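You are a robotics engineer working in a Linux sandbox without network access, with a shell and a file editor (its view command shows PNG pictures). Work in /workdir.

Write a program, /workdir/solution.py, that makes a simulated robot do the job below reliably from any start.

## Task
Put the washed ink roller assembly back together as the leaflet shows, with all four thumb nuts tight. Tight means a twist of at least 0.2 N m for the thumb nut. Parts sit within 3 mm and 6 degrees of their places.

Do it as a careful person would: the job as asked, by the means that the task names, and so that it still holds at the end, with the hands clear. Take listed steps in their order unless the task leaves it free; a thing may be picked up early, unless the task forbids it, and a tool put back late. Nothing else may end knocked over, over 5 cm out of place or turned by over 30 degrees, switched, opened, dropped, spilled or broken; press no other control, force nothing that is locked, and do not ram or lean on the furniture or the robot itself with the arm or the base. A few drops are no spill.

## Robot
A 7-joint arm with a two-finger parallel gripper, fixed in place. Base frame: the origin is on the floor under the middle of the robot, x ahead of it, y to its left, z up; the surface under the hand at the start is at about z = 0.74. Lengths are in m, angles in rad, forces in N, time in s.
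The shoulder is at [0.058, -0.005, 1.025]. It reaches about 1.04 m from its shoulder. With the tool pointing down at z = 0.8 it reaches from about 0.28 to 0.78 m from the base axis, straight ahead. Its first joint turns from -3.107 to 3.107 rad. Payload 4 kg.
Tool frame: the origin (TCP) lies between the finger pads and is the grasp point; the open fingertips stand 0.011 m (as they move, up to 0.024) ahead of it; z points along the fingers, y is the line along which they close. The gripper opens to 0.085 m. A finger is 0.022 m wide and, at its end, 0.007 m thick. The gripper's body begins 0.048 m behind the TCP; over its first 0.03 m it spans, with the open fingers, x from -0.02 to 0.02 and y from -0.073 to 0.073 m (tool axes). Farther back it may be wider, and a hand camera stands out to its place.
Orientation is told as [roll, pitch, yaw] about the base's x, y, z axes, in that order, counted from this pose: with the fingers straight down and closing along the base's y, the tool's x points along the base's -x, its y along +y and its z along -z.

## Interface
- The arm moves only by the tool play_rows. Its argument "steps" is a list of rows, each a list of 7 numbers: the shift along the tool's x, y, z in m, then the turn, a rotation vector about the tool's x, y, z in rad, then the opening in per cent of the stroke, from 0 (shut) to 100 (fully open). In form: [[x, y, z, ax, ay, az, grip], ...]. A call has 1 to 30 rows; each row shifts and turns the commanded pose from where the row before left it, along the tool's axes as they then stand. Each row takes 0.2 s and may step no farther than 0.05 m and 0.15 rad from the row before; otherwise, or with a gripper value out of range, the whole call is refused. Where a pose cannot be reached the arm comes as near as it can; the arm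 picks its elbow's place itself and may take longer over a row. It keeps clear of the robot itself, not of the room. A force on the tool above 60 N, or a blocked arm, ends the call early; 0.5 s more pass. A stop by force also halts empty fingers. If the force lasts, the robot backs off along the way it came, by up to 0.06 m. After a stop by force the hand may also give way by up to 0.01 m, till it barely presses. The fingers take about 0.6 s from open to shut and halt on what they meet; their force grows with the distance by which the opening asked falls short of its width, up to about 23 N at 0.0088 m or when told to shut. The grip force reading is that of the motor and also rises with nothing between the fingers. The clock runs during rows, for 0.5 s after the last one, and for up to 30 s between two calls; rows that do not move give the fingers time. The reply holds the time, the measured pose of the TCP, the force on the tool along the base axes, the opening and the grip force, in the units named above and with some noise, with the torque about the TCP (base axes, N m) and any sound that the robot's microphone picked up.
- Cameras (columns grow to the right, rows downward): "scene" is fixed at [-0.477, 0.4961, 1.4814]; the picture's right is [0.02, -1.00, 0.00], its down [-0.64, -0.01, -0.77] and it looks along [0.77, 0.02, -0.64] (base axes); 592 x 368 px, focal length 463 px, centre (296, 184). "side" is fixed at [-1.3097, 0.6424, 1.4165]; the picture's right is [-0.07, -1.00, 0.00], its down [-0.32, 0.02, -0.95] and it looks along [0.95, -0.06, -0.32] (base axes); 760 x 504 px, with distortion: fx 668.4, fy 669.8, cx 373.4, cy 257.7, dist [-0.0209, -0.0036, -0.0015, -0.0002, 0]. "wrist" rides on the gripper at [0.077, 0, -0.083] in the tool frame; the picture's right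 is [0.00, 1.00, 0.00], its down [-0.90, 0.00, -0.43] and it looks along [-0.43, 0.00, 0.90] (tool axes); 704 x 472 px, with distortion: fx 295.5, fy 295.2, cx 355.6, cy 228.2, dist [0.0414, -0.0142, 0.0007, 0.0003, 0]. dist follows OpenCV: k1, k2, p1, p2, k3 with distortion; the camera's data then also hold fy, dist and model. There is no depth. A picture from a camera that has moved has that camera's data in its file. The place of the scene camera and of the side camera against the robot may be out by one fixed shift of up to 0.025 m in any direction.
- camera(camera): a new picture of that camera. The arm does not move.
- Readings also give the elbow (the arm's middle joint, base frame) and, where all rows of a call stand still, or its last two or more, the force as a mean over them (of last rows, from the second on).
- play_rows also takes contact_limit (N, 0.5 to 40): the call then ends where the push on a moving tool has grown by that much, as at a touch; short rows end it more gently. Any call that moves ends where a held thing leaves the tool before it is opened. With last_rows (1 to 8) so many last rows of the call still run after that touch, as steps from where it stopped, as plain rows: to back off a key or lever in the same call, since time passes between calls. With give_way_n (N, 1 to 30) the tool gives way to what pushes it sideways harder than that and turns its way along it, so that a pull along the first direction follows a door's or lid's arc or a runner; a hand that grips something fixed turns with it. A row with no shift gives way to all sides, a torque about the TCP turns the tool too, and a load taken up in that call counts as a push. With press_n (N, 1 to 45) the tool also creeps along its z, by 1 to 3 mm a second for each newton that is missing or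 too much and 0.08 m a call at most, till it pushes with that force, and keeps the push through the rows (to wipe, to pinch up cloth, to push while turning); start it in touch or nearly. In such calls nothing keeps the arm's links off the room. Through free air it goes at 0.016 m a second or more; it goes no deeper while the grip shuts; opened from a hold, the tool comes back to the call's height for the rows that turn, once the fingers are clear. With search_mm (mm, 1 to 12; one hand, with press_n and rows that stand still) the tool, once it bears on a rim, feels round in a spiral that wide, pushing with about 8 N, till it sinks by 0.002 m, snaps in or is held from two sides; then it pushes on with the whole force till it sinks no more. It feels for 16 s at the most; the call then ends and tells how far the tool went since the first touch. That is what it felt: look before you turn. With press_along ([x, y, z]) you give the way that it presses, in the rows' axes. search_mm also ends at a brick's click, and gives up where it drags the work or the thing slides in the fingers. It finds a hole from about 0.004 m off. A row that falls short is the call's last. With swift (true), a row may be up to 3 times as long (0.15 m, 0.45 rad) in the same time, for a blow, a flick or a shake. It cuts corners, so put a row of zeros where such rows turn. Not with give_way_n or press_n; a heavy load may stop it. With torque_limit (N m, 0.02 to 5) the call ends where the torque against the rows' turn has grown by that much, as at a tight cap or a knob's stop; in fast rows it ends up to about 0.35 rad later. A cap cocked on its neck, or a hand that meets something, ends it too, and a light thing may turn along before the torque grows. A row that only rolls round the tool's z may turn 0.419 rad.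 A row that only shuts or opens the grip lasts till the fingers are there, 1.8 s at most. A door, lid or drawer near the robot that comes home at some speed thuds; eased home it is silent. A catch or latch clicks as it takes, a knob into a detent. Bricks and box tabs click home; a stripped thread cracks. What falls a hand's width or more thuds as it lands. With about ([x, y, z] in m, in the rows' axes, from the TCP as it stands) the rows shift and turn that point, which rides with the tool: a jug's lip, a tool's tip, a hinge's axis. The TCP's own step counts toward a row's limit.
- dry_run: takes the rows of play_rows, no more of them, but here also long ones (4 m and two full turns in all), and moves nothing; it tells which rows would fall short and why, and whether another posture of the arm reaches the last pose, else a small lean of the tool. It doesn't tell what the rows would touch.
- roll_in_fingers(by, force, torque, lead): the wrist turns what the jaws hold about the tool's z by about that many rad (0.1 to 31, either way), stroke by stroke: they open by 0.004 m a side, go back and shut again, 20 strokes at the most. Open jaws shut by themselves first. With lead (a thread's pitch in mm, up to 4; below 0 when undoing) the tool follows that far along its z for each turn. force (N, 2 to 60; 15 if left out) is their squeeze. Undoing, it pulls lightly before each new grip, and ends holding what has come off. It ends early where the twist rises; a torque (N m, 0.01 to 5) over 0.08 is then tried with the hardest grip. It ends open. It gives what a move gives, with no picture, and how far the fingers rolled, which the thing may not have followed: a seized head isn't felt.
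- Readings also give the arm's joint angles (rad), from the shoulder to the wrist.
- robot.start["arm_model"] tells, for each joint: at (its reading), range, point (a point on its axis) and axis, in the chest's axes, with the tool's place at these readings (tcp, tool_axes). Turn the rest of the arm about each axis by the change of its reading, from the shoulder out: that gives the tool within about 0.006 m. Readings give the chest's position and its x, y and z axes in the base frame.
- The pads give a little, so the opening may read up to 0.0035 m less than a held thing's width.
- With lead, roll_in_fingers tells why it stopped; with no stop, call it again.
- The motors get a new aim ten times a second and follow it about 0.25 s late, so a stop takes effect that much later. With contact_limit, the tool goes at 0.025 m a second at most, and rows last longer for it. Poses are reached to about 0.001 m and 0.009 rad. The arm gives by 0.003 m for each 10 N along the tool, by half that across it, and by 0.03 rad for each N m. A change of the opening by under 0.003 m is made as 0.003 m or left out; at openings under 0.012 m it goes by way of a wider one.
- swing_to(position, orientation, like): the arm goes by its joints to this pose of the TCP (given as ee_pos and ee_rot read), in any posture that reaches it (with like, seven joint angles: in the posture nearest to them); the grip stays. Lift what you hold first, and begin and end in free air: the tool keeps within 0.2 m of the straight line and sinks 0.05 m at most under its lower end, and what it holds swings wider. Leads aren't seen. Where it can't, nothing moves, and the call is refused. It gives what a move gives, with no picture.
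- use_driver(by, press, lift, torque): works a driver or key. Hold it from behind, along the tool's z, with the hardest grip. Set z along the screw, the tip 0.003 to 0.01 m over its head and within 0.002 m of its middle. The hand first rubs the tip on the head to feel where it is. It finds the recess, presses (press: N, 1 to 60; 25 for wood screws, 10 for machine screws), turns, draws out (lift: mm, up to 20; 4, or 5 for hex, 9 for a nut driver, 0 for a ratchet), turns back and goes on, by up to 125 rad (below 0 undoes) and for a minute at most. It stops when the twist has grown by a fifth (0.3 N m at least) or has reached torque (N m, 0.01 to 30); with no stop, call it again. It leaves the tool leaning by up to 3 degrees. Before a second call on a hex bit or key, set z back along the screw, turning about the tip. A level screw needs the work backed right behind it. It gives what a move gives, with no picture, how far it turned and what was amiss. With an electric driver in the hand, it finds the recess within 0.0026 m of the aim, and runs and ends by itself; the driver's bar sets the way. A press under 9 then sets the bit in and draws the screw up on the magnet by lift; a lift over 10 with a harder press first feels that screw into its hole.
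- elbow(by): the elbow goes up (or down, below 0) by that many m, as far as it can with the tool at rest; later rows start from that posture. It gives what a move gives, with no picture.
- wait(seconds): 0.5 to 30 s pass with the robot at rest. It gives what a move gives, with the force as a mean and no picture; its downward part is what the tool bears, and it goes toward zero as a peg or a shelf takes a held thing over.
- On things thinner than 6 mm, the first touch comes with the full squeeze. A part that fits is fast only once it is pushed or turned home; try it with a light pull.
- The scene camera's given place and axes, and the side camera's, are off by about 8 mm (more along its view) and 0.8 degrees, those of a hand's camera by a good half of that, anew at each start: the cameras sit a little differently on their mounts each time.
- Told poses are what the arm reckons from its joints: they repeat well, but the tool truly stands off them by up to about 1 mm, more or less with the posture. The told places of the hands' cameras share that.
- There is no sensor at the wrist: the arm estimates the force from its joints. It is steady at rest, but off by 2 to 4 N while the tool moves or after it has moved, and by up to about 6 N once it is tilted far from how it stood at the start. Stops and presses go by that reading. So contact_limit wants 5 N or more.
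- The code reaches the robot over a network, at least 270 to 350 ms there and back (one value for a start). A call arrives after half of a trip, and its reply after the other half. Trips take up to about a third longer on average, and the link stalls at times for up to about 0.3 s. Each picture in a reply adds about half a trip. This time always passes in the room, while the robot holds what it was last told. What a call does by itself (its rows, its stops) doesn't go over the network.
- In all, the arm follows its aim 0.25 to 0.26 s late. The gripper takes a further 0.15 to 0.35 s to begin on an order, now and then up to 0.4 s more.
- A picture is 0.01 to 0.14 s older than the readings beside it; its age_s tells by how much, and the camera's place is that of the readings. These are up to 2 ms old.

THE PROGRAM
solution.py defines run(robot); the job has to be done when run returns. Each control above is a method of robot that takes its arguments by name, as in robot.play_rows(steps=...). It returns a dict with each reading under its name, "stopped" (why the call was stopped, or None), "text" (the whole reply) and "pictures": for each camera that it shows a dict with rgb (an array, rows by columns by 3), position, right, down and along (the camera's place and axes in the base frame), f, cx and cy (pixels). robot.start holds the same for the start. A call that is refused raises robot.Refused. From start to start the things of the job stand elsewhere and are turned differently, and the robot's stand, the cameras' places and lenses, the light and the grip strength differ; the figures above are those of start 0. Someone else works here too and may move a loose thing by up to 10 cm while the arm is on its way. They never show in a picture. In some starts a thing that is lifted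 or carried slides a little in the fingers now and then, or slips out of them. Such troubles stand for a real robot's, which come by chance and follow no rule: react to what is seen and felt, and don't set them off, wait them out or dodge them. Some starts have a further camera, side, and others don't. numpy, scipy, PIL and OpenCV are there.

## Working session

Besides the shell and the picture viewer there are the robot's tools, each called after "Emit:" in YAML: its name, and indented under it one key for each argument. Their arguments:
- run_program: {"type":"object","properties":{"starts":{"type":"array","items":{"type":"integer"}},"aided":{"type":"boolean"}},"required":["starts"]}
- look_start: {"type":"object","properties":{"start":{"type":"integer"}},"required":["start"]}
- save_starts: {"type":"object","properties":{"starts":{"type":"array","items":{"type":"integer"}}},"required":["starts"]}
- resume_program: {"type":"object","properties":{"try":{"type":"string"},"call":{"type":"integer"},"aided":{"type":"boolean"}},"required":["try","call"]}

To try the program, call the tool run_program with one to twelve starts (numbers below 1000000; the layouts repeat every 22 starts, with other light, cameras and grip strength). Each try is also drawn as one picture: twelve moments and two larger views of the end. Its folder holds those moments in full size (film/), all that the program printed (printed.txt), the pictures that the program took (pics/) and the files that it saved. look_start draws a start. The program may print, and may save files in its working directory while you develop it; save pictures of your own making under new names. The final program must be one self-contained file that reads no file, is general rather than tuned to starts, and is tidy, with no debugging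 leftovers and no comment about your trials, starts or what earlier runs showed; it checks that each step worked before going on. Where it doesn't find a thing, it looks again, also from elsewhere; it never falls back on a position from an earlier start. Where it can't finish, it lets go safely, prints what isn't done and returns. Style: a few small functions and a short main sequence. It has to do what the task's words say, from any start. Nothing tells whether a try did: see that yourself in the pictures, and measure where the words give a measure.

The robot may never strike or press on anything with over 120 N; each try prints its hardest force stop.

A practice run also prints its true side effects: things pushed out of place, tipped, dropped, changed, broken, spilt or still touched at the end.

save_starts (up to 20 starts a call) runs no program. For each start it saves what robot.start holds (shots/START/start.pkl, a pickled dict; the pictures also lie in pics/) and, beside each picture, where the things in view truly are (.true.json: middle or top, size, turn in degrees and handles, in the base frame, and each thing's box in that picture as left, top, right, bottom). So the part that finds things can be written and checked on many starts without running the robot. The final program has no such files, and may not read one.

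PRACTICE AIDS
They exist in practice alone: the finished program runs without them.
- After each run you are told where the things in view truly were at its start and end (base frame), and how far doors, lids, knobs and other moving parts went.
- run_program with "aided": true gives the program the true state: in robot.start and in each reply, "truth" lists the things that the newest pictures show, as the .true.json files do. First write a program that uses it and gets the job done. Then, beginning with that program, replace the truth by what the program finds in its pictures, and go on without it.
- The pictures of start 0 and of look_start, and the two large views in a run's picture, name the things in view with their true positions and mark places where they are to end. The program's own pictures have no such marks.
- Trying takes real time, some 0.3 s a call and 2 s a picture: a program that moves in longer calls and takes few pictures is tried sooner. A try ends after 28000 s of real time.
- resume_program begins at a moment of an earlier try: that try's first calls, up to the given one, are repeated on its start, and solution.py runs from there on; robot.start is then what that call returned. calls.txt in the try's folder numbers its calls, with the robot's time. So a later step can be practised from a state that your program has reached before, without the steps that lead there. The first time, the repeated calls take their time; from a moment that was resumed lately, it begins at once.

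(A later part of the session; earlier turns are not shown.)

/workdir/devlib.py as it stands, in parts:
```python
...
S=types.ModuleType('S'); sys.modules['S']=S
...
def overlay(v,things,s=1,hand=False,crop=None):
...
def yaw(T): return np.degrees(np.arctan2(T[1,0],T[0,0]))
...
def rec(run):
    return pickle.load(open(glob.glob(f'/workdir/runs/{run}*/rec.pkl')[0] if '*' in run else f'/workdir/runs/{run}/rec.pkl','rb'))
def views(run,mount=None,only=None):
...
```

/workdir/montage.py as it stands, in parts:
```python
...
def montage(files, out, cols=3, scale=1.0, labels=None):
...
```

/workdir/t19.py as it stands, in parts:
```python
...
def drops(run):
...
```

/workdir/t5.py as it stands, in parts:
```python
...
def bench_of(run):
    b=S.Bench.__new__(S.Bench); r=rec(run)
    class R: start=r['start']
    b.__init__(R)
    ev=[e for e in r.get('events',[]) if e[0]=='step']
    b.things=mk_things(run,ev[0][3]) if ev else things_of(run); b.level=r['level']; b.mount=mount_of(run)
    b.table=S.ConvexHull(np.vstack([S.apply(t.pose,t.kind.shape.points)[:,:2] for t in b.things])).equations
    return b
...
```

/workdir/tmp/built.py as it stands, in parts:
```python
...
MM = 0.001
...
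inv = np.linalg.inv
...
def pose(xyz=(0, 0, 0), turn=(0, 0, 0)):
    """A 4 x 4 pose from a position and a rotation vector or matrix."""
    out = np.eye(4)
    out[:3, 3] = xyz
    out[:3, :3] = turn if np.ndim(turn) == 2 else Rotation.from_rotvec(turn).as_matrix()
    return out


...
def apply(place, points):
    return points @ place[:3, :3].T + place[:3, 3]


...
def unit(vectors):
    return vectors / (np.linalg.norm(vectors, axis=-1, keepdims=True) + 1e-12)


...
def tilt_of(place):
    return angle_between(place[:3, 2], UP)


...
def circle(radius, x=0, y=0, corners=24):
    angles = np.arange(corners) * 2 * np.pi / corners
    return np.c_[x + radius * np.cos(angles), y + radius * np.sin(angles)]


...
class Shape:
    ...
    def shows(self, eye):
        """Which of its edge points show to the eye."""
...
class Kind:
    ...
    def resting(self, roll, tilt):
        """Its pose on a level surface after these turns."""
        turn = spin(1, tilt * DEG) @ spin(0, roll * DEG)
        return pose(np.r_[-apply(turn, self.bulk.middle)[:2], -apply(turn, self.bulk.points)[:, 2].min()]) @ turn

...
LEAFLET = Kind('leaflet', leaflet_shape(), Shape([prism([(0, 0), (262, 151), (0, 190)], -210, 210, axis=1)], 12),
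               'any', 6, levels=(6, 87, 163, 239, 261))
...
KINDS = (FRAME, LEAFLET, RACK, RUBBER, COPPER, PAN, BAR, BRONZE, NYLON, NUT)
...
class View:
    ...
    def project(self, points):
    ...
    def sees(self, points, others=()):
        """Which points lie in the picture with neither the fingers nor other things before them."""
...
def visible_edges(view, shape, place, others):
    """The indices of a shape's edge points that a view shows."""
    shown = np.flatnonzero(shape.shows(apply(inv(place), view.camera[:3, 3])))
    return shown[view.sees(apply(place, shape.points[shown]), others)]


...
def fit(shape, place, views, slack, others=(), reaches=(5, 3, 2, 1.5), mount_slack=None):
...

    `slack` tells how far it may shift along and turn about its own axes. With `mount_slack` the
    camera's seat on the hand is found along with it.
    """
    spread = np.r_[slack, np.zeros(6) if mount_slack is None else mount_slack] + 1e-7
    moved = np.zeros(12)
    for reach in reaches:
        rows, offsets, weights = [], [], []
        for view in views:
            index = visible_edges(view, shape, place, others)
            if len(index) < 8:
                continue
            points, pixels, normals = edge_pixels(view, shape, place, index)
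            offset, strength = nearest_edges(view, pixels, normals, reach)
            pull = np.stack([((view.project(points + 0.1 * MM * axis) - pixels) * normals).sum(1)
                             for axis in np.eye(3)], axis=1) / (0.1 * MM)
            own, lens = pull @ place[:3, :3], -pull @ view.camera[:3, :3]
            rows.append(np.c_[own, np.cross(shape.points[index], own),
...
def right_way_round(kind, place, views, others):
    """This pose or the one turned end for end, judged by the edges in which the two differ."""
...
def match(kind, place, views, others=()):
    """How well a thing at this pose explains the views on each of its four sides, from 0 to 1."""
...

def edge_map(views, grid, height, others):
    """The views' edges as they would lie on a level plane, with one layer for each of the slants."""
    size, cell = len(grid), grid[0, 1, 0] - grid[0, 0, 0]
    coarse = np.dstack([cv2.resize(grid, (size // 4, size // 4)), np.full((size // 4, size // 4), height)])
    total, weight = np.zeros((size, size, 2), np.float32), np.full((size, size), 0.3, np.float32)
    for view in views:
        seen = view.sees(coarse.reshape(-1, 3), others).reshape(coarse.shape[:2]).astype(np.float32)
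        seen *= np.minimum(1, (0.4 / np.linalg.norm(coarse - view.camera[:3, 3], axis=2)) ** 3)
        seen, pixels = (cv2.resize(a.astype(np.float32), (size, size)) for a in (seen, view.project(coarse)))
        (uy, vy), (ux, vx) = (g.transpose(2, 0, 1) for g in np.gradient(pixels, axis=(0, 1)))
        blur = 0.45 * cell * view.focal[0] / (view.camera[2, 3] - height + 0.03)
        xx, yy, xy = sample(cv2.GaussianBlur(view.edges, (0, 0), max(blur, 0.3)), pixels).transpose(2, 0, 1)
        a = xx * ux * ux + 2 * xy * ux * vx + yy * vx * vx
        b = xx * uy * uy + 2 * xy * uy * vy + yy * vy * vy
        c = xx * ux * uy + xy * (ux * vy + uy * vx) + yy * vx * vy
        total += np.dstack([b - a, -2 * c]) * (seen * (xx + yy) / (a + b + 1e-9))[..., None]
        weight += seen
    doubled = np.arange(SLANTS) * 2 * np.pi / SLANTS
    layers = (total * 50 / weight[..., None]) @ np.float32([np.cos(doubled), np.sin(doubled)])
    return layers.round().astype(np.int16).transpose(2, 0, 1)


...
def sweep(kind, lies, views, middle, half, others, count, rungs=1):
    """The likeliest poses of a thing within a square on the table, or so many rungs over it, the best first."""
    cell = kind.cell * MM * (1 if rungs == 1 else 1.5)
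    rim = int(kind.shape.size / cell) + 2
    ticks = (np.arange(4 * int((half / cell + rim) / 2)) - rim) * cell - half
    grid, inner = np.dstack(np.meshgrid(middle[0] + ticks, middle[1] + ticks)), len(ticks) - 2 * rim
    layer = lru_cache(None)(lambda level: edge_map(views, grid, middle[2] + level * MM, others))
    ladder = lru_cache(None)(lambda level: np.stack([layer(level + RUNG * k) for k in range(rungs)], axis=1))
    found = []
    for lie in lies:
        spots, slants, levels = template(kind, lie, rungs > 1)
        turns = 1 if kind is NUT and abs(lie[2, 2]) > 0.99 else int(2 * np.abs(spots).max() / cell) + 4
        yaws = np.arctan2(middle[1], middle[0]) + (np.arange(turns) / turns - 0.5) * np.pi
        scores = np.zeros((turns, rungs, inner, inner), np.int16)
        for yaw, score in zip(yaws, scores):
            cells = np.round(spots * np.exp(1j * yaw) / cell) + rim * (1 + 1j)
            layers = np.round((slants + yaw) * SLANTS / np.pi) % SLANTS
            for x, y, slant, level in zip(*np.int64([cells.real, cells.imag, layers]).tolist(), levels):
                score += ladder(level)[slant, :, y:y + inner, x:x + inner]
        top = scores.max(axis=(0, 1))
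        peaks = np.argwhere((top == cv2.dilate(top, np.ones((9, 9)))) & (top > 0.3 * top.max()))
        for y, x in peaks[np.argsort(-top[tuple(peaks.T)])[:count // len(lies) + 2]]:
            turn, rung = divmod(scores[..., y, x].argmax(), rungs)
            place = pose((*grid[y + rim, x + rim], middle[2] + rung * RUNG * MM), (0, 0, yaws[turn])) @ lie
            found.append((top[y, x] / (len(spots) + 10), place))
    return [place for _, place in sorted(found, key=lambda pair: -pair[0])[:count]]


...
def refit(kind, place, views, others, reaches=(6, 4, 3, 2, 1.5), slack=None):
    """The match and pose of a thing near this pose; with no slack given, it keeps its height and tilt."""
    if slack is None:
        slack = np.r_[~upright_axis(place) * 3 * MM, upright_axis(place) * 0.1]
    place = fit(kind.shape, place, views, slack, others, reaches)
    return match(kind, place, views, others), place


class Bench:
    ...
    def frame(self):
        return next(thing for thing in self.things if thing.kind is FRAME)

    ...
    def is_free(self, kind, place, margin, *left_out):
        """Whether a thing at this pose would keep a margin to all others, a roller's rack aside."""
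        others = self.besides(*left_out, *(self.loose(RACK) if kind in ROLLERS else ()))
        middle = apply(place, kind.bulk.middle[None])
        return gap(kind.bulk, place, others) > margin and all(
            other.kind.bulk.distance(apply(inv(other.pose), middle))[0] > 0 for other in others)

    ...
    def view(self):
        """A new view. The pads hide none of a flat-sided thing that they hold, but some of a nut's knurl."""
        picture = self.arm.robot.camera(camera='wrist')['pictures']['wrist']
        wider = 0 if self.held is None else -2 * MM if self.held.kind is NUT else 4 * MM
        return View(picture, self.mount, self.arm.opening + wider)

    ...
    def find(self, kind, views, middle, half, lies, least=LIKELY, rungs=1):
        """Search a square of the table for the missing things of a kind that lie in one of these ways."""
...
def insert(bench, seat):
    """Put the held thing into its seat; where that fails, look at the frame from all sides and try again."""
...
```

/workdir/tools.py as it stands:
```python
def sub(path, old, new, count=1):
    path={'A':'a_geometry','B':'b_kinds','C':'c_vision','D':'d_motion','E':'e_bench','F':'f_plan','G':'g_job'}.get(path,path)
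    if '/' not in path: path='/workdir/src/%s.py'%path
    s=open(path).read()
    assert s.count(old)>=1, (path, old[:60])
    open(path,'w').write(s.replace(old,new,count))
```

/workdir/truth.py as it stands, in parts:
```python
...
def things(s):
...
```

View /workdir/tmp/a.png

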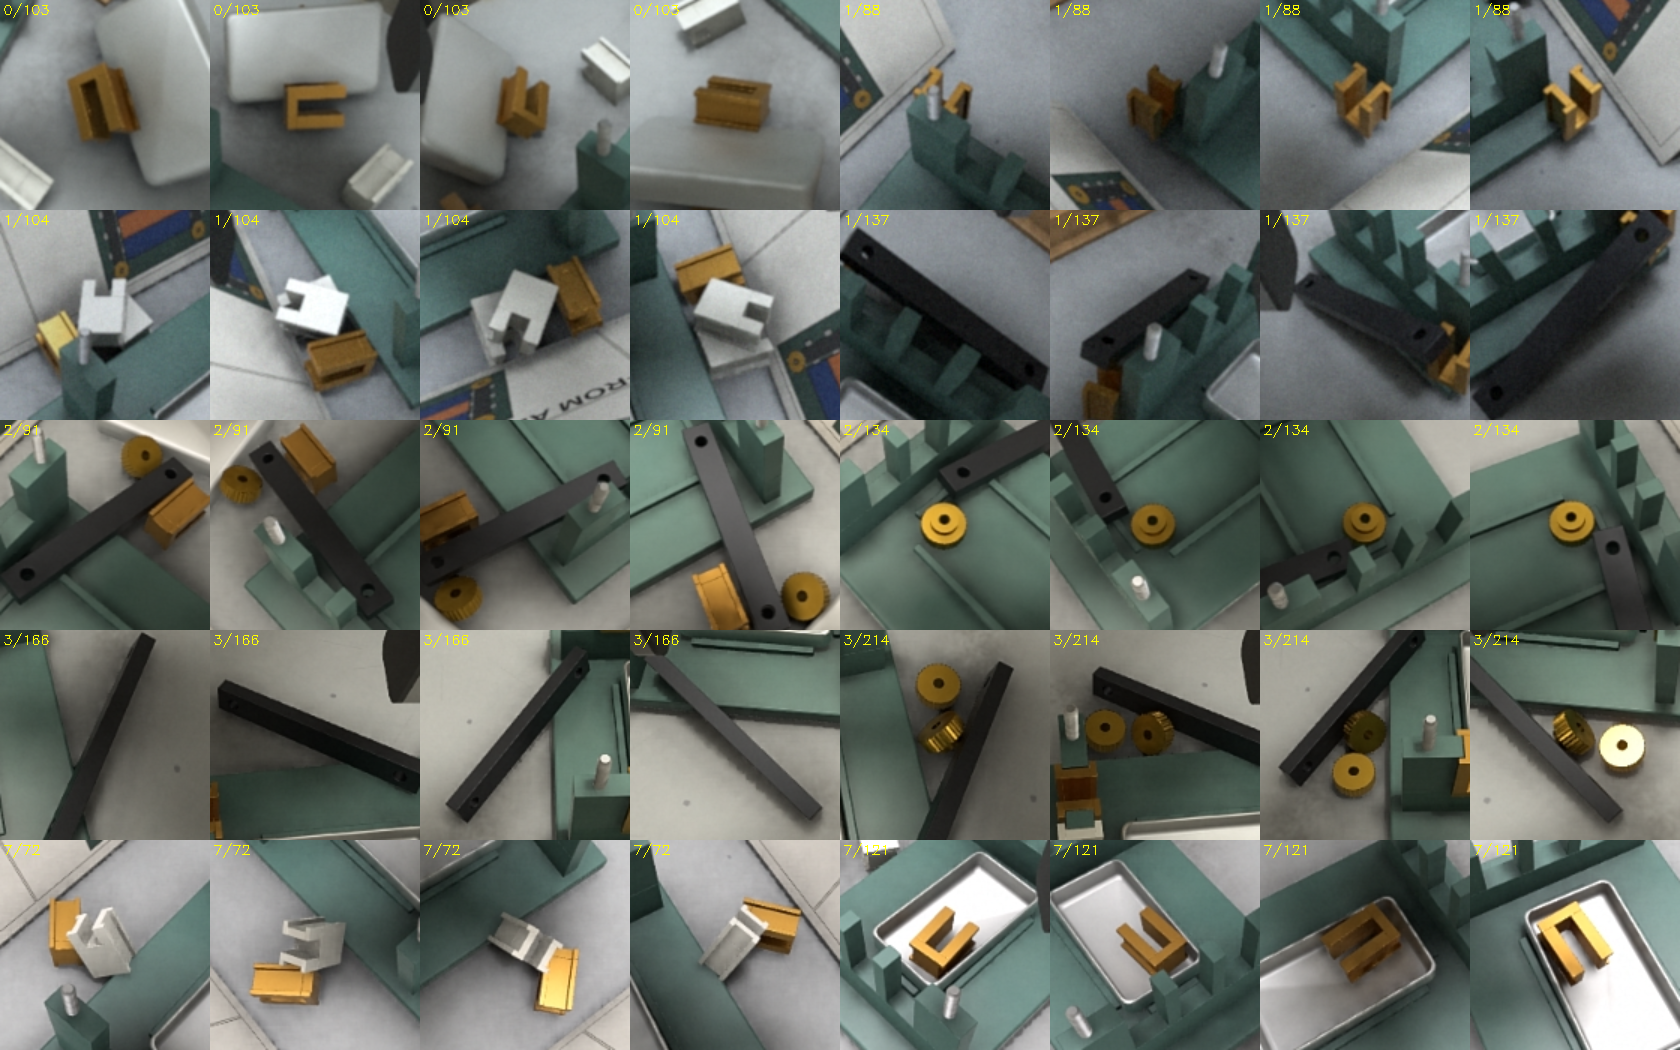

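```bash
cd /workdir; cat > t22.py <<'EOF'
from t19 import *
from t5 import bench_of
want=[tuple(map(int,a.split('/'))) for a in sys.argv[1:]]
for r,nn in want:
    for _,n,k,last,T,V,x in drops('018_start%d'%r):
        if n!=nn: continue
        b=bench_of('018_start%d'%r); c=np.array(x['centre'])
        lies=[k.resting(*t) for t in S.product(k.rolls,k.tilts)]
        G=S.sweep(k,lies,V,np.r_[last[:2,3],b.level],.12,T,len(lies)*2,8)
        near=[(i,g) for i,g in enumerate(G) if np.linalg.norm(S.apply(g,k.bulk.middle)-c)<.010][:8]
        out=[]
        for i,g in near:
            s,p=S.refit(k,g,V,T,(4,3,2,1.5),S.FREE); s2,p2=S.refit(k,p,V,T,(6,4,3,2,1.5),S.FREE)
            out.append('#%d t%.0f>%.2f e%.0f t%.0f>%.2f t%.0f'%(i,np.degrees(S.tilt_of(g)),s,1000*np.linalg.norm(S.apply(p,k.bulk.middle)-c),np.degrees(S.tilt_of(p)),s2,np.degrees(S.tilt_of(p2))))
        print(r,n,k.name,x['tilt'],len(G),' | '.join(out),flush=True)
EOF
(python t22.py 0/103 1/88 1/137 2/91 3/214 > tmp/s1.txt &); python t22.py 3/166 7/72 7/121 1/104; sleep 5; cat tmp/s1.txt
```

```text
3 166 keeper bar 100 108 #7 t10>0.22 e9 t25>0.34 t29 | #9 t90>0.62 e0 t98>0.62 t98 | #15 t1>0.21 e9 t19>0.28 t29 | #16 t31>0.35 e1 t28>0.33 t42 | #17 t90>0.17 e10 t91>0.19 t91 | #21 t60>0.26 e7 t41>0.32 t36 | #23 t61>0.32 e5 t69>0.34 t66 | #27 t60>0.27 e5 t64>0.27 t65
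7 72 nylon bearing 36 168 
7 121 bronze bearing 90 168 #158 t104>0.41 e4 t101>0.51 t91
1 104 nylon bearing 81 168 #0 t90>0.52 e1 t82>0.52 t82 | #1 t90>0.47 e1 t82>0.46 t82 | #2 t90>0.48 e1 t82>0.46 t82 | #3 t90>0.53 e1 t82>0.52 t82 | #4 t90>0.53 e1 t82>0.52 t82 | #5 t90>0.52 e1 t82>0.52 t82 | #6 t90>0.48 e1 t82>0.46 t82 | #7 t90>0.47 e1 t82>0.46 t82
0 103 bronze bearing 90 168 #42 t90>0.34 e5 t86>0.36 t86 | #43 t90>0.35 e5 t86>0.36 t86 | #45 t30>0.14 e6 t35>0.18 t41 | #48 t150>0.14 e4 t145>0.14 t145 | #55 t90>0.29 e5 t84>0.32 t83 | #58 t90>0.30 e5 t96>0.31 t97 | #60 t90>0.31 e5 t86>0.35 t86 | #63 t90>0.31 e5 t87>0.36 t86
1 88 bronze bearing 0 168 
1 137 keeper bar 157 108 #66 t37>0.30 e1 t29>0.45 t23
2 91 keeper bar 7 108 
3 214 thumb nut 62 36 #28 t60>0.53 e1 t62>0.52 t63 | #29 t40>0.33 e1 t50>0.52 t62 | #32 t0>0.29 e3 t8>0.34 t17 | #33 t20>0.36 e1 t26>0.35 t28
```

```bash
cd /workdir; cat > tmp/e1.py <<'EOF'
import sys; sys.path.insert(0,'/workdir')
from tools import sub
sub('C','''def edge_map(views, grid, height, others):
    """The views' edges as they would lie on a level plane, with one layer for each of the slants."""
''','''def new_edges(view, known):
    """A view's edges without those of the known things."""
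    mask = np.zeros(view.image.shape[:2], np.uint8)
    for thing in known:
        points = thing.kind.shape.points[visible_edges(view, thing.kind.shape, thing.pose, ())]
        columns, rows = view.project(apply(thing.pose, points)).round().astype(int).T
        mask[rows, columns] = 1
    return view.edges * (cv2.dilate(mask, np.ones((5, 5))) == 0)[..., None]


def edge_map(views, edges, grid, height, others):
    """The views' edges as they would lie on a level plane, with one layer for each of the slants."""
''')
sub('C','''    for view in views:
        seen = view.sees(coarse''','''    for view, shown in zip(views, edges):
        seen = view.sees(coarse''')
sub('C',"cv2.GaussianBlur(view.edges, (0, 0), max(blur","cv2.GaussianBlur(shown, (0, 0), max(blur")
sub('C',"    layer = lru_cache(None)(lambda level: edge_map(views, grid,","    edges = [new_edges(view, others) for view in views]\n    layer = lru_cache(None)(lambda level: edge_map(views, edges, grid,")
EOF
python tmp/e1.py; (python t22.py 0/103 1/88 1/137 2/91 3/214 > tmp/s1.txt &); python t22.py 3/166 7/72 7/121 1/104; sleep 5; cat tmp/s1.txt
```

```text
3 166 keeper bar 100 108 #0 t10>0.22 e9 t25>0.34 t29 | #2 t90>0.62 e0 t98>0.62 t98 | #5 t31>0.35 e1 t28>0.33 t42 | #7 t90>0.17 e10 t91>0.19 t91 | #8 t60>0.26 e7 t41>0.32 t36 | #9 t61>0.32 e5 t69>0.34 t66 | #10 t60>0.25 e9 t65>0.30 t65 | #11 t31>0.32 e1 t35>0.31 t35
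7 72 nylon bearing 36 168 
7 121 bronze bearing 90 168 
1 104 nylon bearing 81 168 #0 t90>0.52 e1 t82>0.52 t82 | #1 t90>0.47 e1 t82>0.46 t82 | #2 t90>0.48 e1 t82>0.46 t82 | #3 t90>0.53 e1 t82>0.52 t82 | #4 t90>0.52 e1 t82>0.52 t82 | #5 t90>0.53 e1 t82>0.52 t82 | #6 t90>0.47 e1 t82>0.46 t82 | #8 t90>0.48 e1 t83>0.46 t82
0 103 bronze bearing 90 168 #26 t90>0.34 e5 t86>0.36 t86 | #27 t90>0.35 e5 t86>0.36 t86 | #30 t30>0.14 e6 t35>0.18 t41 | #32 t150>0.14 e4 t145>0.14 t145 | #36 t90>0.29 e5 t84>0.32 t83 | #39 t90>0.30 e5 t96>0.31 t97 | #40 t90>0.31 e5 t86>0.35 t86 | #42 t90>0.31 e5 t87>0.36 t86
1 88 bronze bearing 0 168 
1 137 keeper bar 157 108 #36 t37>0.30 e1 t29>0.45 t23 | #54 t63>0.36 e6 t61>0.32 t62 | #99 t37>0.45 e1 t23>0.45 t23
2 91 keeper bar 7 108 
3 214 thumb nut 62 36 #25 t60>0.53 e1 t62>0.52 t63 | #26 t40>0.33 e1 t50>0.52 t62 | #34 t160>0.27 e5 t156>0.27 t156 | #35 t120>0.27 e4 t116>0.32 t116
```

```bash
cd /workdir; cat > t23.py <<'EOF'
from t19 import *
from t5 import bench_of
want=[tuple(map(int,a.split('/'))) for a in sys.argv[1:]]
ims=[];lab=[]
for r,nn in want:
    for _,n,k,last,T,V,x in drops('018_start%d'%r):
        if n!=nn: continue
        b=bench_of('018_start%d'%r); c=np.array(x['centre'])
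        lies=[k.resting(*t) for t in S.product(k.rolls,k.tilts)][::3]
        G=S.sweep(k,lies,V,np.r_[last[:2,3],b.level],.12,T,30,8)
        print(r,n,[(t.kind.name[:3]) for t in T])
        v=V[1]; im=np.clip(v.image,0,255).astype(np.uint8)[...,::-1].copy()
        e=S.new_edges(v,T); e=(np.clip(e[...,0]+e[...,1],0,1)*255).astype(np.uint8); e=np.dstack([e]*3)
        for g in G:
            p=v.project(S.apply(g,k.bulk.middle)[None])[0]; cv2.circle(e,tuple(p.astype(int)),3,(0,0,255),-1)
        p=v.project(c[None])[0]; cv2.circle(e,tuple(p.astype(int)),6,(0,255,0),1)
        ims+=[overlay(v,T),e[::-1,::-1].copy()]; lab+=['%d/%d'%(r,n),'']
montage(ims,'tmp/a.png',2,1,lab)
EOF
python t23.py 1/88 2/91 7/121
```

```text
1 88 ['rol', 'lea', 'rac', 'rub', 'rub', 'cop', 'dri', 'kee', 'kee', 'bro', 'bro', 'nyl', 'thu', 'thu', 'thu', 'thu']
2 91 ['rol', 'lea', 'rac', 'rub', 'rub', 'cop', 'kee', 'bro', 'bro', 'bro', 'nyl', 'thu', 'thu', 'thu']
7 121 ['rol', 'lea', 'rac', 'rub', 'rub', 'cop', 'dri', 'kee', 'bro', 'thu', 'thu', 'thu', 'thu']
```

View /workdir/tmp/a.png

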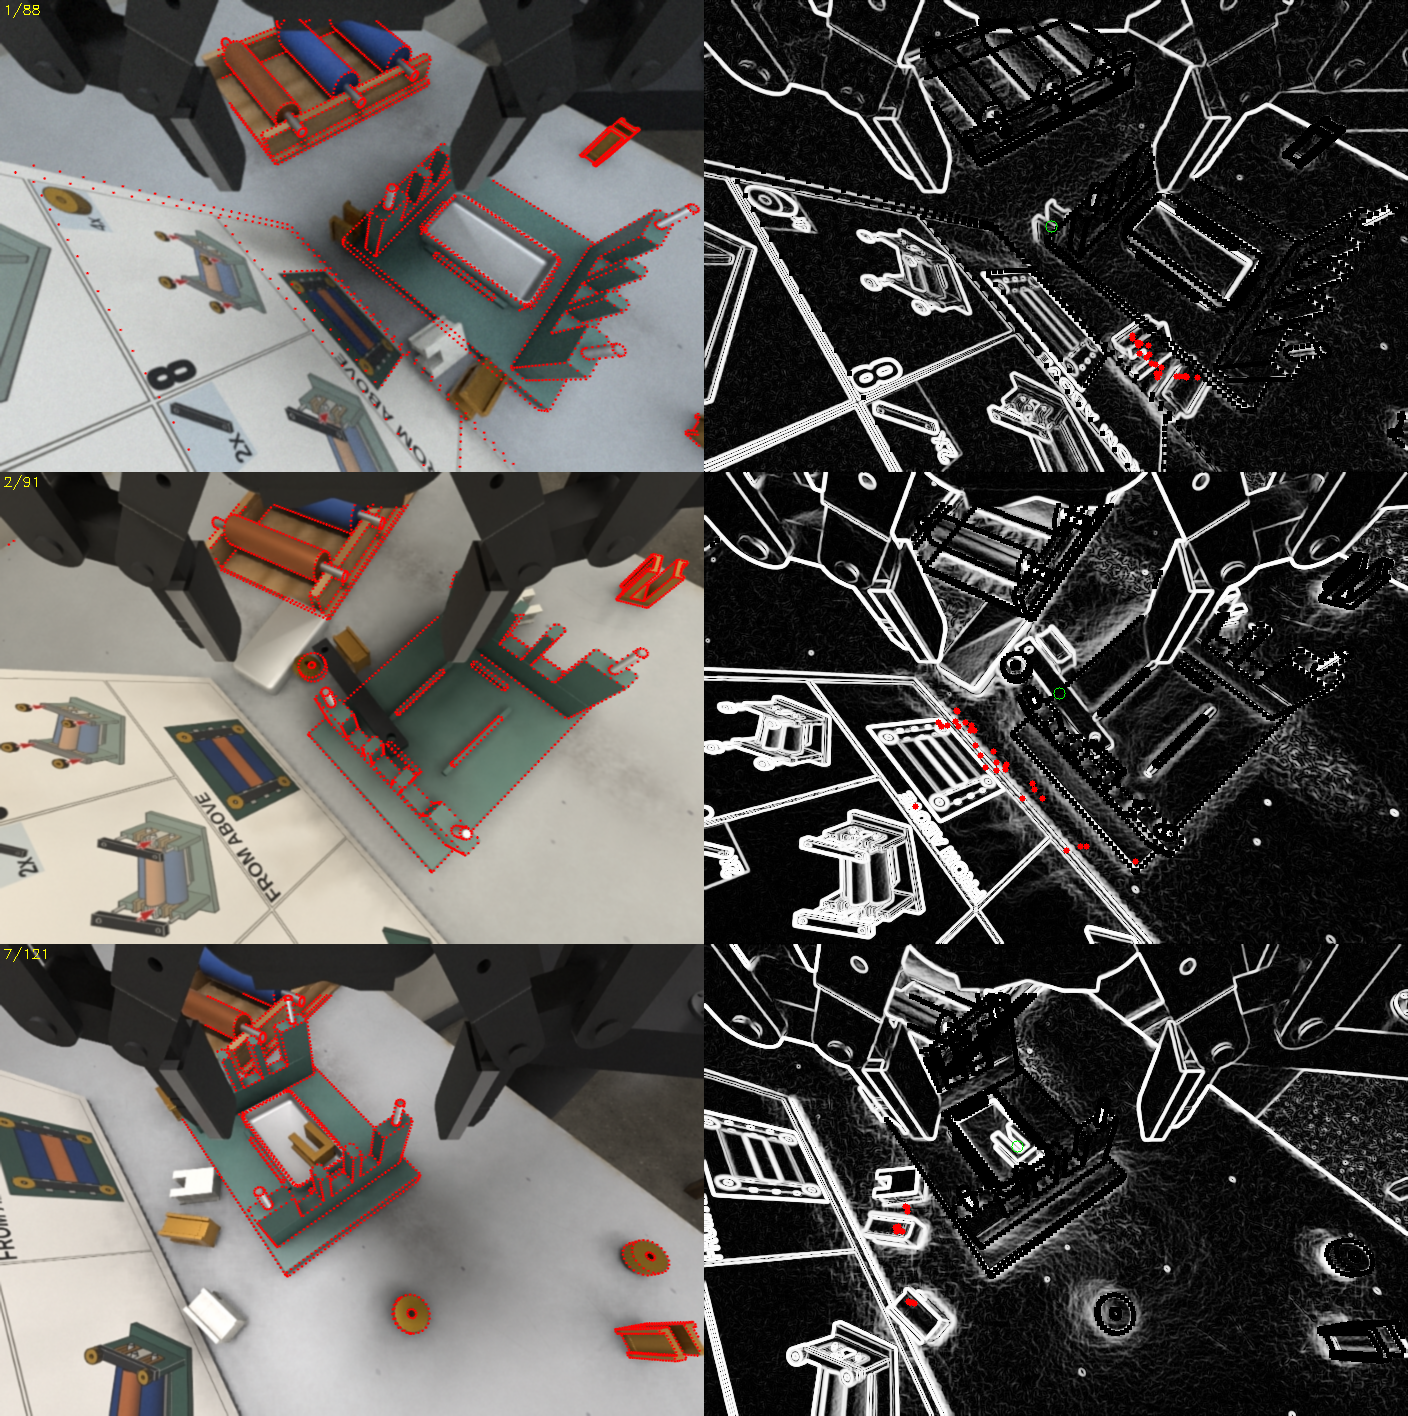

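```bash
cd /workdir; grep -H "find leaflet" runs/01[78]*/trace.txt | cut -c1-150; cat t13.py; cat t5.py | head -60
```

```text
runs/017_start67/trace.txt:   # find leaflet [('(0.3638 0.5535 0.7400 y42.1)', 'tilt 0', 0.55)] cpu 1.6
runs/017_start67/trace.txt:   # find leaflet [('(0.3609 0.5563 0.7399 y42.0)', 'tilt 0', 0.58)] cpu 3.8
runs/017_start69/trace.txt:   # find leaflet [('(0.6677 0.2843 0.7400 y42.4)', 'tilt 0', 0.61)] cpu 1.4
runs/017_start69/trace.txt:   # find leaflet [('(0.6671 0.2861 0.7390 y42.5)', 'tilt 0', 0.57)] cpu 3.3
runs/017_start71/trace.txt:   # find leaflet [('(0.4646 0.4996 0.7400 y45.9)', 'tilt 0', 0.52)] cpu 1.5
runs/017_start71/trace.txt:   # find leaflet [('(0.4702 0.4981 0.7393 y44.8)', 'tilt 0', 0.52)] cpu 3.3
runs/017_start73/trace.txt:   # find leaflet [('(0.5451 0.5654 0.7400 y44.6)', 'tilt 0', 0.53)] cpu 1.6
runs/017_start73/trace.txt:   # find leaflet [('(0.5365 0.5718 0.7400 y45.5)', 'tilt 0', 0.48)] cpu 1.7
runs/017_start73/trace.txt:   # find leaflet [('(0.5388 0.5690 0.7398 y45.1)', 'tilt 0', 0.52)] cpu 3.4
runs/017_start75/trace.txt:   # find leaflet [('(0.6707 0.1837 0.7400 y0.7)', 'tilt 0', 0.53)] cpu 1.6
runs/017_start75/trace.txt:   # find leaflet [('(0.6719 0.1831 0.7402 y0.6)', 'tilt 0', 0.52)] cpu 4.1
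runs/017_start76/trace.txt:   # find leaflet [('(0.6794 0.0703 0.7400 y-0.1)', 'tilt 0', 0.35)] cpu 1.5
runs/017_start76/trace.txt:   # find leaflet [('(0.8904 0.4543 0.7393 y0.2)', 'tilt 0', 0.38)] cpu 3.6
runs/017_start78/trace.txt:   # find leaflet [('(0.5093 0.6019 0.7400 y43.9)', 'tilt 0', 0.59)] cpu 1.5
runs/017_start78/trace.txt:   # find leaflet [('(0.5066 0.6045 0.7394 y44.6)', 'tilt 0', 0.53)] cpu 3.4
runs/018_start0/trace.txt:   # find leaflet [('(0.4701 0.5652 0.7400 y45.6)', 'tilt 0', 0.5)] cpu 1.5
runs/018_start0/trace.txt:   # find leaflet [('(0.4686 0.5674 0.7398 y45.7)', 'tilt 0', 0.5)] cpu 3.9
runs/018_start1/trace.txt:   # find leaflet [('(0.3619 0.5561 0.7400 y42.0)', 'tilt 0', 0.48)] cpu 1.4
runs/018_start1/trace.txt:   # find leaflet [('(0.3588 0.5548 0.7396 y42.1)', 'tilt 0', 0.43)] cpu 3.7
runs/018_start2/trace.txt:   # find leaflet [('(0.5063 0.5989 0.7400 y44.6)', 'tilt 0', 0.54)] cpu 1.4
runs/018_start2/trace.txt:   # find leaflet [('(0.8400 0.0912 0.7397 y135.1)', 'tilt 0', 0.58)] cpu 4.0
runs/018_start3/trace.txt:   # find leaflet [('(0.6665 0.2858 0.7400 y42.3)', 'tilt 0', 0.59)] cpu 1.4
runs/018_start3/trace.txt:   # find leaflet [('(0.6664 0.2866 0.7399 y42.4)', 'tilt 0', 0.56)] cpu 3.7
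runs/018_start5/trace.txt:   # find leaflet [('(0.4695 0.4951 0.7400 y45.2)', 'tilt 0', 0.53)] cpu 1.5
runs/018_start5/trace.txt:   # find leaflet [('(0.4697 0.4978 0.7402 y45.3)', 'tilt 0', 0.51)] cpu 3.9
runs/018_start7/trace.txt:   # find leaflet [('(0.5422 0.5674 0.7400 y44.8)', 'tilt 0', 0.59)] cpu 1.4
runs/018_start7/trace.txt:   # find leaflet [('(-0.1030 0.8742 0.7397 y-45.2)', 'tilt 0', 0.58)] cpu 3.9
from t5 import *
run=sys.argv[1]; b=bench_of(run); first=[e for e in rec(run)['events'] if e[0]=='step'][0][1]
V=views(run,only=set(range(first+1))); V=list(V.values())
b.things=[b.frame]
for k in S.KINDS:
    n=len(b.things); b.find(k,V,b.middle,.6,[S.usual_lie(k)])
    print(k.name,[round(S.match(t.kind,t.pose,V,b.besides(t)),2) for t in b.things[n:]],'MISSING' if b.missing(k) else '',end='; ')
print()
if len(sys.argv)>2: montage([overlay(v,b.things) for v in V],'tmp/a.png',4,.5)
from devlib import *
def bench_of(run):
    b=S.Bench.__new__(S.Bench); r=rec(run)
    class R: start=r['start']
    b.__init__(R)
    ev=[e for e in r.get('events',[]) if e[0]=='step']
    b.things=mk_things(run,ev[0][3]) if ev else things_of(run); b.level=r['level']; b.mount=mount_of(run)
    b.table=S.ConvexHull(np.vstack([S.apply(t.pose,t.kind.shape.points)[:,:2] for t in b.things])).equations
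    return b
class Done(Exception): pass
def fake(b,log):
    def pick(bench,t,g): b._g=(t,g); log.append('%s:%.0f'%(t.kind.name[:3],np.degrees(S.lean_of(g.tool))))
    def set_down(bench,place=None):
        t,g=b._g; log.append('[r%.2f->r%.2f tilt%.0f lean%.0f]'%(S.polar(t.pose)[0],S.polar(place)[0],np.degrees(S.tilt_of(place)),np.degrees(S.lean_of(place@S.inv(g.hold))))); t.pose=place
    S.pick,S.set_down,S.look_for=pick,set_down,lambda *a:None
def plan_all(b):
    log=[]; fake(b,log)
    for kind,seat in S.STEPS:
        try:
            if not b.loose(kind): log.append('MISSING '+kind.name); continue
            S.take(b,kind,seat); t,g=b._g; p=S.seating(b,t,seat,g.hold)
            if p[2,3]>seat[2,3]+1e-6: log[-1]+='/h%.0f'%((p[2,3]-seat[2,3])*1000)
            t.seat=seat.copy(); b.place_frame(b.frame.pose)
            if kind is S.NUT:
                st=S.stroke_round(b,t); log[-1]+='/s%d@%.0f'%(len(st),np.degrees(S.lean_of(st[0]))); t.seat=S.raised(seat,-.006); b.place_frame(b.frame.pose)
        except S.Trouble as e:
            log.append('FAIL(%s)'%e)
            if b.loose(kind): b.loose(kind)[0].seat=seat; b.place_frame(b.frame.pose)
    print(' '.join(log))
if __name__=='__main__':
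    for run in sys.argv[1:]:
        t=time.time(); print(run,end=' '); plan_all(bench_of(run)); print('   t %.1f'%(time.time()-t))
```

```bash
cd /workdir; cat truth.py; ls runs | tr '\n' ' '; python - <<'EOF'
import json,glob
for f in sorted(glob.glob('/workdir/shots/0/pics/*.true.json'))[:1]:
    print(open(f).read()[:1500])
EOF
```

```text
import json,pickle,numpy as np
def things(s):
    out={}
    for k in range(s%22,60,22):
        for c in ['scene','wrist','side']:
            try: t=json.load(open(f'/workdir/shots/{k}/pics/000_{c}.true.json'))['things']
            except FileNotFoundError: continue
            for x in t: out.setdefault((x['name'],tuple(x['centre'][:2])),x)
    return list(out.values())
003_start0 004_start0 005_start0 006_start13 006_start17 006_start2 006_start20 007_start13 007_start2 007_start20 007_start6 008_start25 008_start6 009_start44 009_start57 009_start64 010_start44 010_start50 010_start57 010_start64 011_start26 011_start33 011_start44 011_start50 011_start57 011_start64 012_start57 013_start57 014_start57 015_start57 016_start1 016_start16 016_start8 017_start66 017_start67 017_start69 017_start71 017_start73 017_start75 017_start76 017_start78 018_start0 018_start1 018_start2 018_start3 018_start5 018_start7 {"time_s": 0.0, "things": [{"name": "roller frame", "centre": [0.38, 0.454, 0.789], "size": [0.2, 0.15, 0.099], "yaw": -33.0, "tilt": 0, "foot_top_z": [0.74, 0.839], "box": [262, 134, 359, 225]}, {"name": "drip pan", "centre": [0.258, 0.356, 0.748], "size": [0.1, 0.056, 0.016], "yaw": -57.0, "tilt": 0, "foot_top_z": [0.74, 0.756], "box": [333, 206, 383, 241]}, {"name": "bronze bearing", "centre": [0.351, 0.262, 0.758], "size": [0.019, 0.026, 0.036], "yaw": 16.0, "tilt": 0, "foot_top_z": [0.74, 0.776], "box": [387, 183, 402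, 201]}, {"name": "bronze bearing", "centre": [0.073, 0.602, 0.758], "size": [0.019, 0.026, 0.036], "yaw": 10.0, "tilt": 0, "foot_top_z": [0.74, 0.776], "box": [229, 278, 245, 300]}, {"name": "nylon bearing", "centre": [0.262, 0.623, 0.758], "size": [0.019, 0.026, 0.036], "yaw": 57.0, "tilt": 0, "foot_top_z": [0.74, 0.776], "box": [228, 208, 244, 230]}, {"name": "nylon bearing", "centre": [0.309, 0.596, 0.758], "size": [0.019, 0.026, 0.036], "yaw": -155.0, "tilt": 0, "foot_top_z": [0.74, 0.776], "box": [243, 194, 257, 214]}, {"name": "bronze bearing", "centre": [0.056, 0.76, 0.758], "size": [0.019, 0.026, 0.036], "yaw": -19.0, "tilt": 0, "foot_top_z": [0.74, 0.776], "box": [140, 285, 161, 308]}, {"name": "bronze bearing", "centre": [0.11, 0.491, 0.758], "size": [0.019, 0.026, 0.036], "yaw": 49.0, "tilt": 0, "foot_top_z": [0.74, 0.776], "box": [288, 261, 305, 286]}, {"name": "rubber roller", "centre": [0.547, 0.302, 0.769], "size": [0.176, 0.036, 0.036], "yaw
```

```bash
cd /workdir; cat > t24.py <<'EOF'
from t5 import *
done=set()
runs=[os.path.basename(os.path.dirname(f)) for f in sorted(glob.glob('runs/*/rec.pkl'))][::-1]
for run in runs:
    s=int(run.split('start')[1])
    if run[:3] in('012','013','014','015') or s in done: continue
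    done.add(s)
    try: b=bench_of(run); first=[e for e in rec(run)['events'] if e[0]=='step'][0][1]
    except Exception as e: print(run,'skip',repr(e)[:40]); continue
    V=list(views(run,only=set(range(first+1))).values()); F=b.frame.pose; out=[]
    for W in (V[:6],V):
        G=S.sweep(S.LEAFLET,[S.pose()],W,F[:3,3],.3,[b.frame],3)
        for g in G[:3]:
            sc,p=S.refit(S.LEAFLET,g,W,[b.frame],(10,6,4,3,2))
            d=S.apply(S.inv(p),F[:3,3])*1000
            out.append('%.2f(%4.0f %4.0f y%3.0f)'%(sc,d[0],d[1],yaw(p)))
        out.append('|')
    print(run[:3],s%22,len(V),' '.join(out),flush=True)
EOF
python t24.py
```

```text
018 7 12 0.53(-146  -15 y 46) 0.25( 241   49 y 45) 0.22( 241  -55 y 45) | 0.55(-146  -16 y 46) 0.25( 241  -53 y 45) 0.22( 241 -145 y 45) |
018 5 12 0.57(-149  -12 y 45) 0.24( 239 -129 y 45) 0.16( 139  109 y 36) | 0.51(-147  -10 y 46) 0.28( 239 -162 y 45) 0.14( 139  100 y 36) |
018 3 12 0.56(-121   -8 y 43) 0.13(-172 -257 y 94) 0.23( 256  131 y 45) | 0.54(-121   -7 y 43) 0.13(-172 -259 y 93) 0.26( 256  139 y 45) |
018 2 12 0.59(-129   -9 y 45) 0.22( 260  154 y 45) 0.22( 260  -19 y 45) | 0.55(-129   -9 y 45) 0.24( 259  166 y 45) 0.26( 260  -19 y 45) |
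018 1 12 0.44(-109  -65 y 43) 0.19( 241 -181 y 45) 0.19( 241  -81 y 45) | 0.48(-109  -67 y 42) 0.20( 241 -180 y 45) 0.22( 241  -27 y 45) |
018 0 12 0.55(-145  -18 y 45) 0.20( 244    3 y 45) 0.16( 245 -180 y 45) | 0.51(-145  -17 y 45) 0.21( 244 -151 y 45) 0.23( 244  -33 y 45) |
017 10 12 0.20( 253  -68 y  1) 0.19( 252 -205 y -0) 0.33(-135   -6 y  0) | 0.38(-135   -6 y  0) 0.26( 252  -62 y -0) 0.22( 251 -221 y -0) |
017 9 12 0.53(-115  -61 y  1) 0.19( 263 -182 y -0) 0.19( 263 -147 y -0) | 0.52(-115  -61 y  1) 0.20(-115  148 y -0) 0.25( 262 -147 y -0) |
017 7 19 0.53(-147  -16 y 46) 0.29( 241  159 y 45) 0.27( 241   80 y 45) | 0.48(-146  -16 y 46) 0.25( 241 -136 y 45) 0.27( 241  -71 y 45) |
017 5 12 0.51(-147  -10 y 46) 0.22( 240  -35 y 45) 0.20(-149  193 y 44) | 0.50(-147  -10 y 45) 0.20(-149  195 y 44) 0.27( 240  -35 y 45) |
017 3 12 0.59(-121   -7 y 43) 0.13(-148 -215 y 93) 0.13(-194 -200 y 97) | 0.56(-121   -7 y 43) 0.13(-149 -213 y 93) 0.13(-194 -200 y 97) |
017 1 12 0.58(-109  -67 y 42) 0.19( 242 -173 y 45) 0.20( 242 -107 y 45) | 0.57(-109  -67 y 42) 0.15( 235 -146 y 47) 0.29( 242  172 y 45) |
017_start66 skip ValueError('need at least one array to c
016 8 12 0.59(-118  -30 y 45) 0.31( 256  167 y 45) 0.21( 257 -172 y 45) | 0.57(-118  -31 y 45) 0.24( 257 -173 y 45) 0.33( 256  173 y 45) |
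011 20 11 0.51(-111   71 y 47) 0.18( 265    4 y 45) 0.19( 264  105 y 45) | 0.52(-112   71 y 47) 0.21( 264  105 y 45) 0.21( 264  153 y 45) |
011 13 11 0.52(-150   13 y 45) 0.18( 238 -107 y 45) 0.21( 238   -1 y 45) | 0.54(-150   14 y 45) 0.22( 238 -127 y 45) 0.21( 238 -177 y 45) |
011 6 11 0.54(-129   12 y  0) 0.20( 252 -130 y -0) 0.15( 252 -264 y -0) | 0.55(-128   12 y  0) 0.17( 252 -264 y -0) 0.21( 252 -164 y -0) |
011 0 11 0.48(-143  -15 y 46) 0.20( 243  -32 y 45) 0.16( 244 -180 y 45) | 0.50(-144  -15 y 46) 0.23( 243  -32 y 45) 0.21( 243 -167 y 45) |
011 11 11 0.62(-118   99 y 45) 0.18( 270 -157 y 45) 0.21( 270   79 y 45) | 0.60(-117   99 y 45) 0.23( 270   46 y 45) 0.23( 270   90 y 45) |
011 4 11 0.52(-223    9 y 45) 0.26( 163   93 y 45) 0.23( 163   33 y 45) | 0.52(-223   10 y 45) 0.23( 163  136 y 45) 0.25( 163   35 y 45) |
```

```bash
cd /workdir; cat > tmp/x.py <<'EOF'
import sys; sys.path.insert(0,'/workdir')
from t5 import *
run='017_start76'; b=bench_of(run); first=[e for e in rec(run)['events'] if e[0]=='step'][0][1]
V=list(views(run,only=set(range(first+1))).values()); b.things=[b.frame]
b.find(S.LEAFLET,V,b.frame.pose[:3,3],.3,[S.pose()])
montage([overlay(v,b.things) for v in (V[1],V[2],V[3],V[7],V[9],V[11])],'tmp/a.png',3,.8)
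EOF
python tmp/x.py
```

```text
(no output)
```

View /workdir/tmp/a.png

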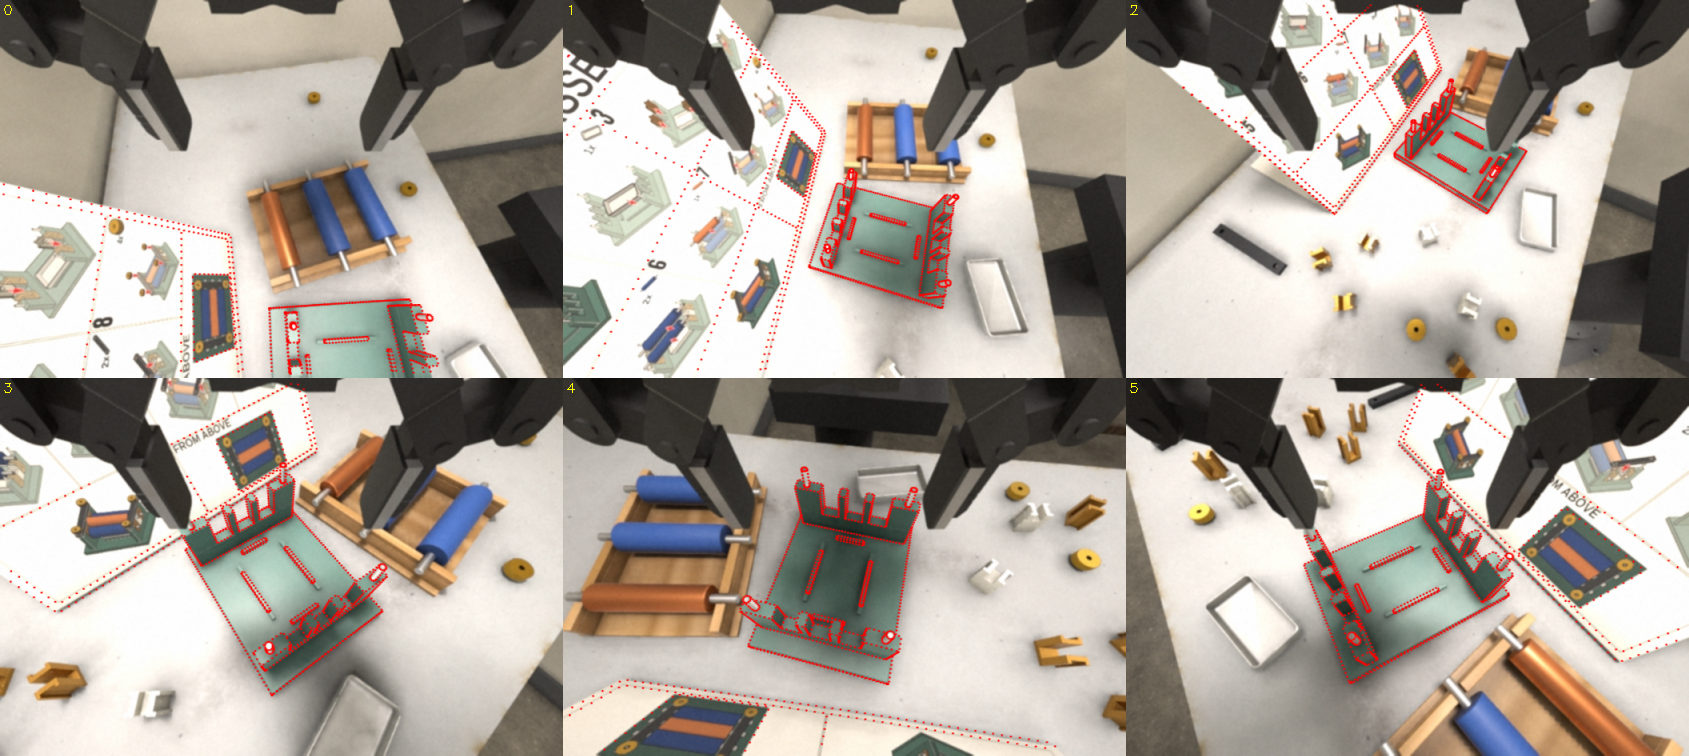

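```bash
cd /workdir; cat > tmp/e1.py <<'EOF'
import sys; sys.path.insert(0,'/workdir')
from tools import sub
sub('A','''    """A sheet that leans back by 30 degrees on its stand, with its printed rules and its dark panel."""''','''    """A sheet that leans back by 30 degrees on its stand, with its printed rules and, counting thrice, its dark panel."""''')
sub('A',"[(s, -147, -55) for s in (14, 83)]","[(s, -147, -55) for s in (14, 83)] * 3")
sub('A',"[(y, 14, 83) for y in (-147, -55)]","[(y, 14, 83) for y in (-147, -55)] * 3")
sub('E',"""        bench.find(LEAFLET, views, bench.frame.pose[:3, 3], 0.3, [pose()])
""","""        find_leaflet(bench, views)
""")
sub('E','''def find_frame_first(bench):''','''def find_leaflet(bench, views):
    """Find the leaflet, which stands behind the frame; in bright light little of its print shows."""
    middle = bench.frame.pose[:3, 3]
    bench.things = [bench.frame]
    bench.find(LEAFLET, views, middle + 0.15 * unit(middle * (1, 1, 0)), 0.2, [pose()], 0.2)


def find_frame_first(bench):''')
sub('E',"""    bench.things = [bench.frame]
    for kind in KINDS:""","""    find_leaflet(bench, views)
    for kind in KINDS:""")
sub('B',"rolls=range(0, 360, 30), tilts=range(-90, 91, 30),","rolls=range(0, 360, 30), tilts=range(-60, 61, 30),")
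sub('B','''        return [self.resting(*turn) for turn in ((0, 0), *self.turns)]
''','''        return [self.resting(*turn) for turn in ((0, 0), *self.turns)]

    @cached_property
    def leanings(self):
        """The poses in which it can have come to rest on other things."""
        return [self.resting(*turn) for turn in sorted({(0, 0), *self.turns, *product(self.rolls, self.tilts)})]
''')
sub('E',"self.is_free(kind, place, -3 * MM):","self.is_free(kind, place, -6 * MM):")
EOF
python tmp/e1.py
cat > t20.py <<'EOF'
from t19 import *
from t5 import bench_of
for run in sys.argv[1:]:
    extra=[]; R='018_start'+run
    b=bench_of(R); first=[e for e in rec(R)['events'] if e[0]=='step'][0][1]
    S.find_leaflet(b,list(views(R,only=set(range(first+1))).values())); L=b.things[1]
    for _,n,k,last,T,V,x in drops(R):
        if x is None: continue
        T[1]=L
        b=bench_of(R); b.things=T+extra; n0=len(b.things); b.missing=lambda kind: int(len(b.things)==n0); c=np.array(x['centre']); out=[]
        t0=time.time(); b.find(k,V,last[:3,3],.12,k.leanings,0.2,8)
        if len(b.things)>n0:
            t=b.things[-1]; p=S.right_way_round(k,t.pose,V,b.things[:n0]); out.append('%.2f err%4.0f tilt%4.0f>%4.0f t%.0f'%(S.match(k,t.pose,V,b.things[:n0]),1000*np.linalg.norm(S.apply(t.pose,k.bulk.middle)-c),np.degrees(S.tilt_of(t.pose)),np.degrees(S.tilt_of(p)),time.time()-t0))
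        else: out.append('none')
        print(run,n,k.name[:6],'tilt%4d z%3.0f'%(x['tilt'],(c[2]-b.level)*1000),' | '.join(out),flush=True)
        if len(b.things)>n0 and np.linalg.norm(S.apply(b.things[-1].pose,k.bulk.middle)-c)<.006: extra.append(b.things[-1])
EOF
(timeout 570 python t20.py 0 1 5 > tmp/s1.txt &) ; timeout 570 python t20.py 2 3 7 > tmp/s2.txt; cat tmp/s1.txt tmp/s2.txt
```

```text
0 44 drip p tilt 138 z 25 0.50 err   2 tilt  42>  42 t14
0 69 nylon  tilt  90 z 13 0.48 err   0 tilt  90>  90 t19
0 86 keeper tilt   0 z 19 0.46 err  12 tilt  71>  71 t10
0 103 bronze tilt  90 z 16 none
0 119 thumb  tilt 166 z 24 0.58 err   5 tilt  12>  12 t3
0 135 thumb  tilt 169 z 31 0.58 err   1 tilt 167> 167 t3
1 56 bronze tilt  72 z 18 0.40 err   1 tilt 110>  70 t23
1 72 nylon  tilt  81 z 21 0.50 err   2 tilt  82>  82 t22
1 88 bronze tilt   0 z 32 none
1 104 nylon  tilt  81 z 28 none
1 120 bronze tilt  90 z 27 0.52 err   1 tilt  91>  91 t26
1 137 keeper tilt 157 z 31 0.36 err   6 tilt  61>  61 t11
5 315 thumb  tilt 180 z  7 0.63 err   2 tilt 178> 178 t3
5 348 thumb  tilt   0 z 21 0.71 err   1 tilt   4>   4 t3
2 43 drip p tilt 180 z  8 0.56 err   3 tilt 177> 177 t14
2 59 bronze tilt  90 z 13 0.51 err   0 tilt  90>  90 t22
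2 75 nylon  tilt  90 z  9 0.56 err   1 tilt  90>  90 t20
2 91 keeper tilt   7 z 19 none
2 134 thumb  tilt 180 z 21 0.68 err 142 tilt  35>  35 t3
3 166 keeper tilt 100 z 19 0.62 err   0 tilt  98>  82 t11
3 182 thumb  tilt   0 z  7 0.73 err   1 tilt   1>   1 t3
3 198 keeper tilt  90 z  9 0.74 err   1 tilt  90>  90 t11
3 214 thumb  tilt  62 z 11 0.52 err   1 tilt  62>  62 t3
3 230 rubber tilt  41 z 79 0.46 err   1 tilt  42>  42 t4
7 56 bronze tilt  90 z 13 0.60 err   1 tilt  90>  90 t24
7 72 nylon  tilt  36 z 25 0.25 err 122 tilt  64> 116 t21
7 88 bronze tilt  90 z  9 0.63 err   1 tilt  89>  89 t25
7 105 nylon  tilt  90 z 13 0.69 err 118 tilt  91>  91 t23
7 121 bronze tilt  90 z 27 0.33 err   7 tilt  91>  91 t25
7 137 keeper tilt   0 z 19 0.66 err   1 tilt   1>   1 t10
7 153 thumb  tilt   0 z 21 0.76 err   0 tilt   2>   2 t3
```

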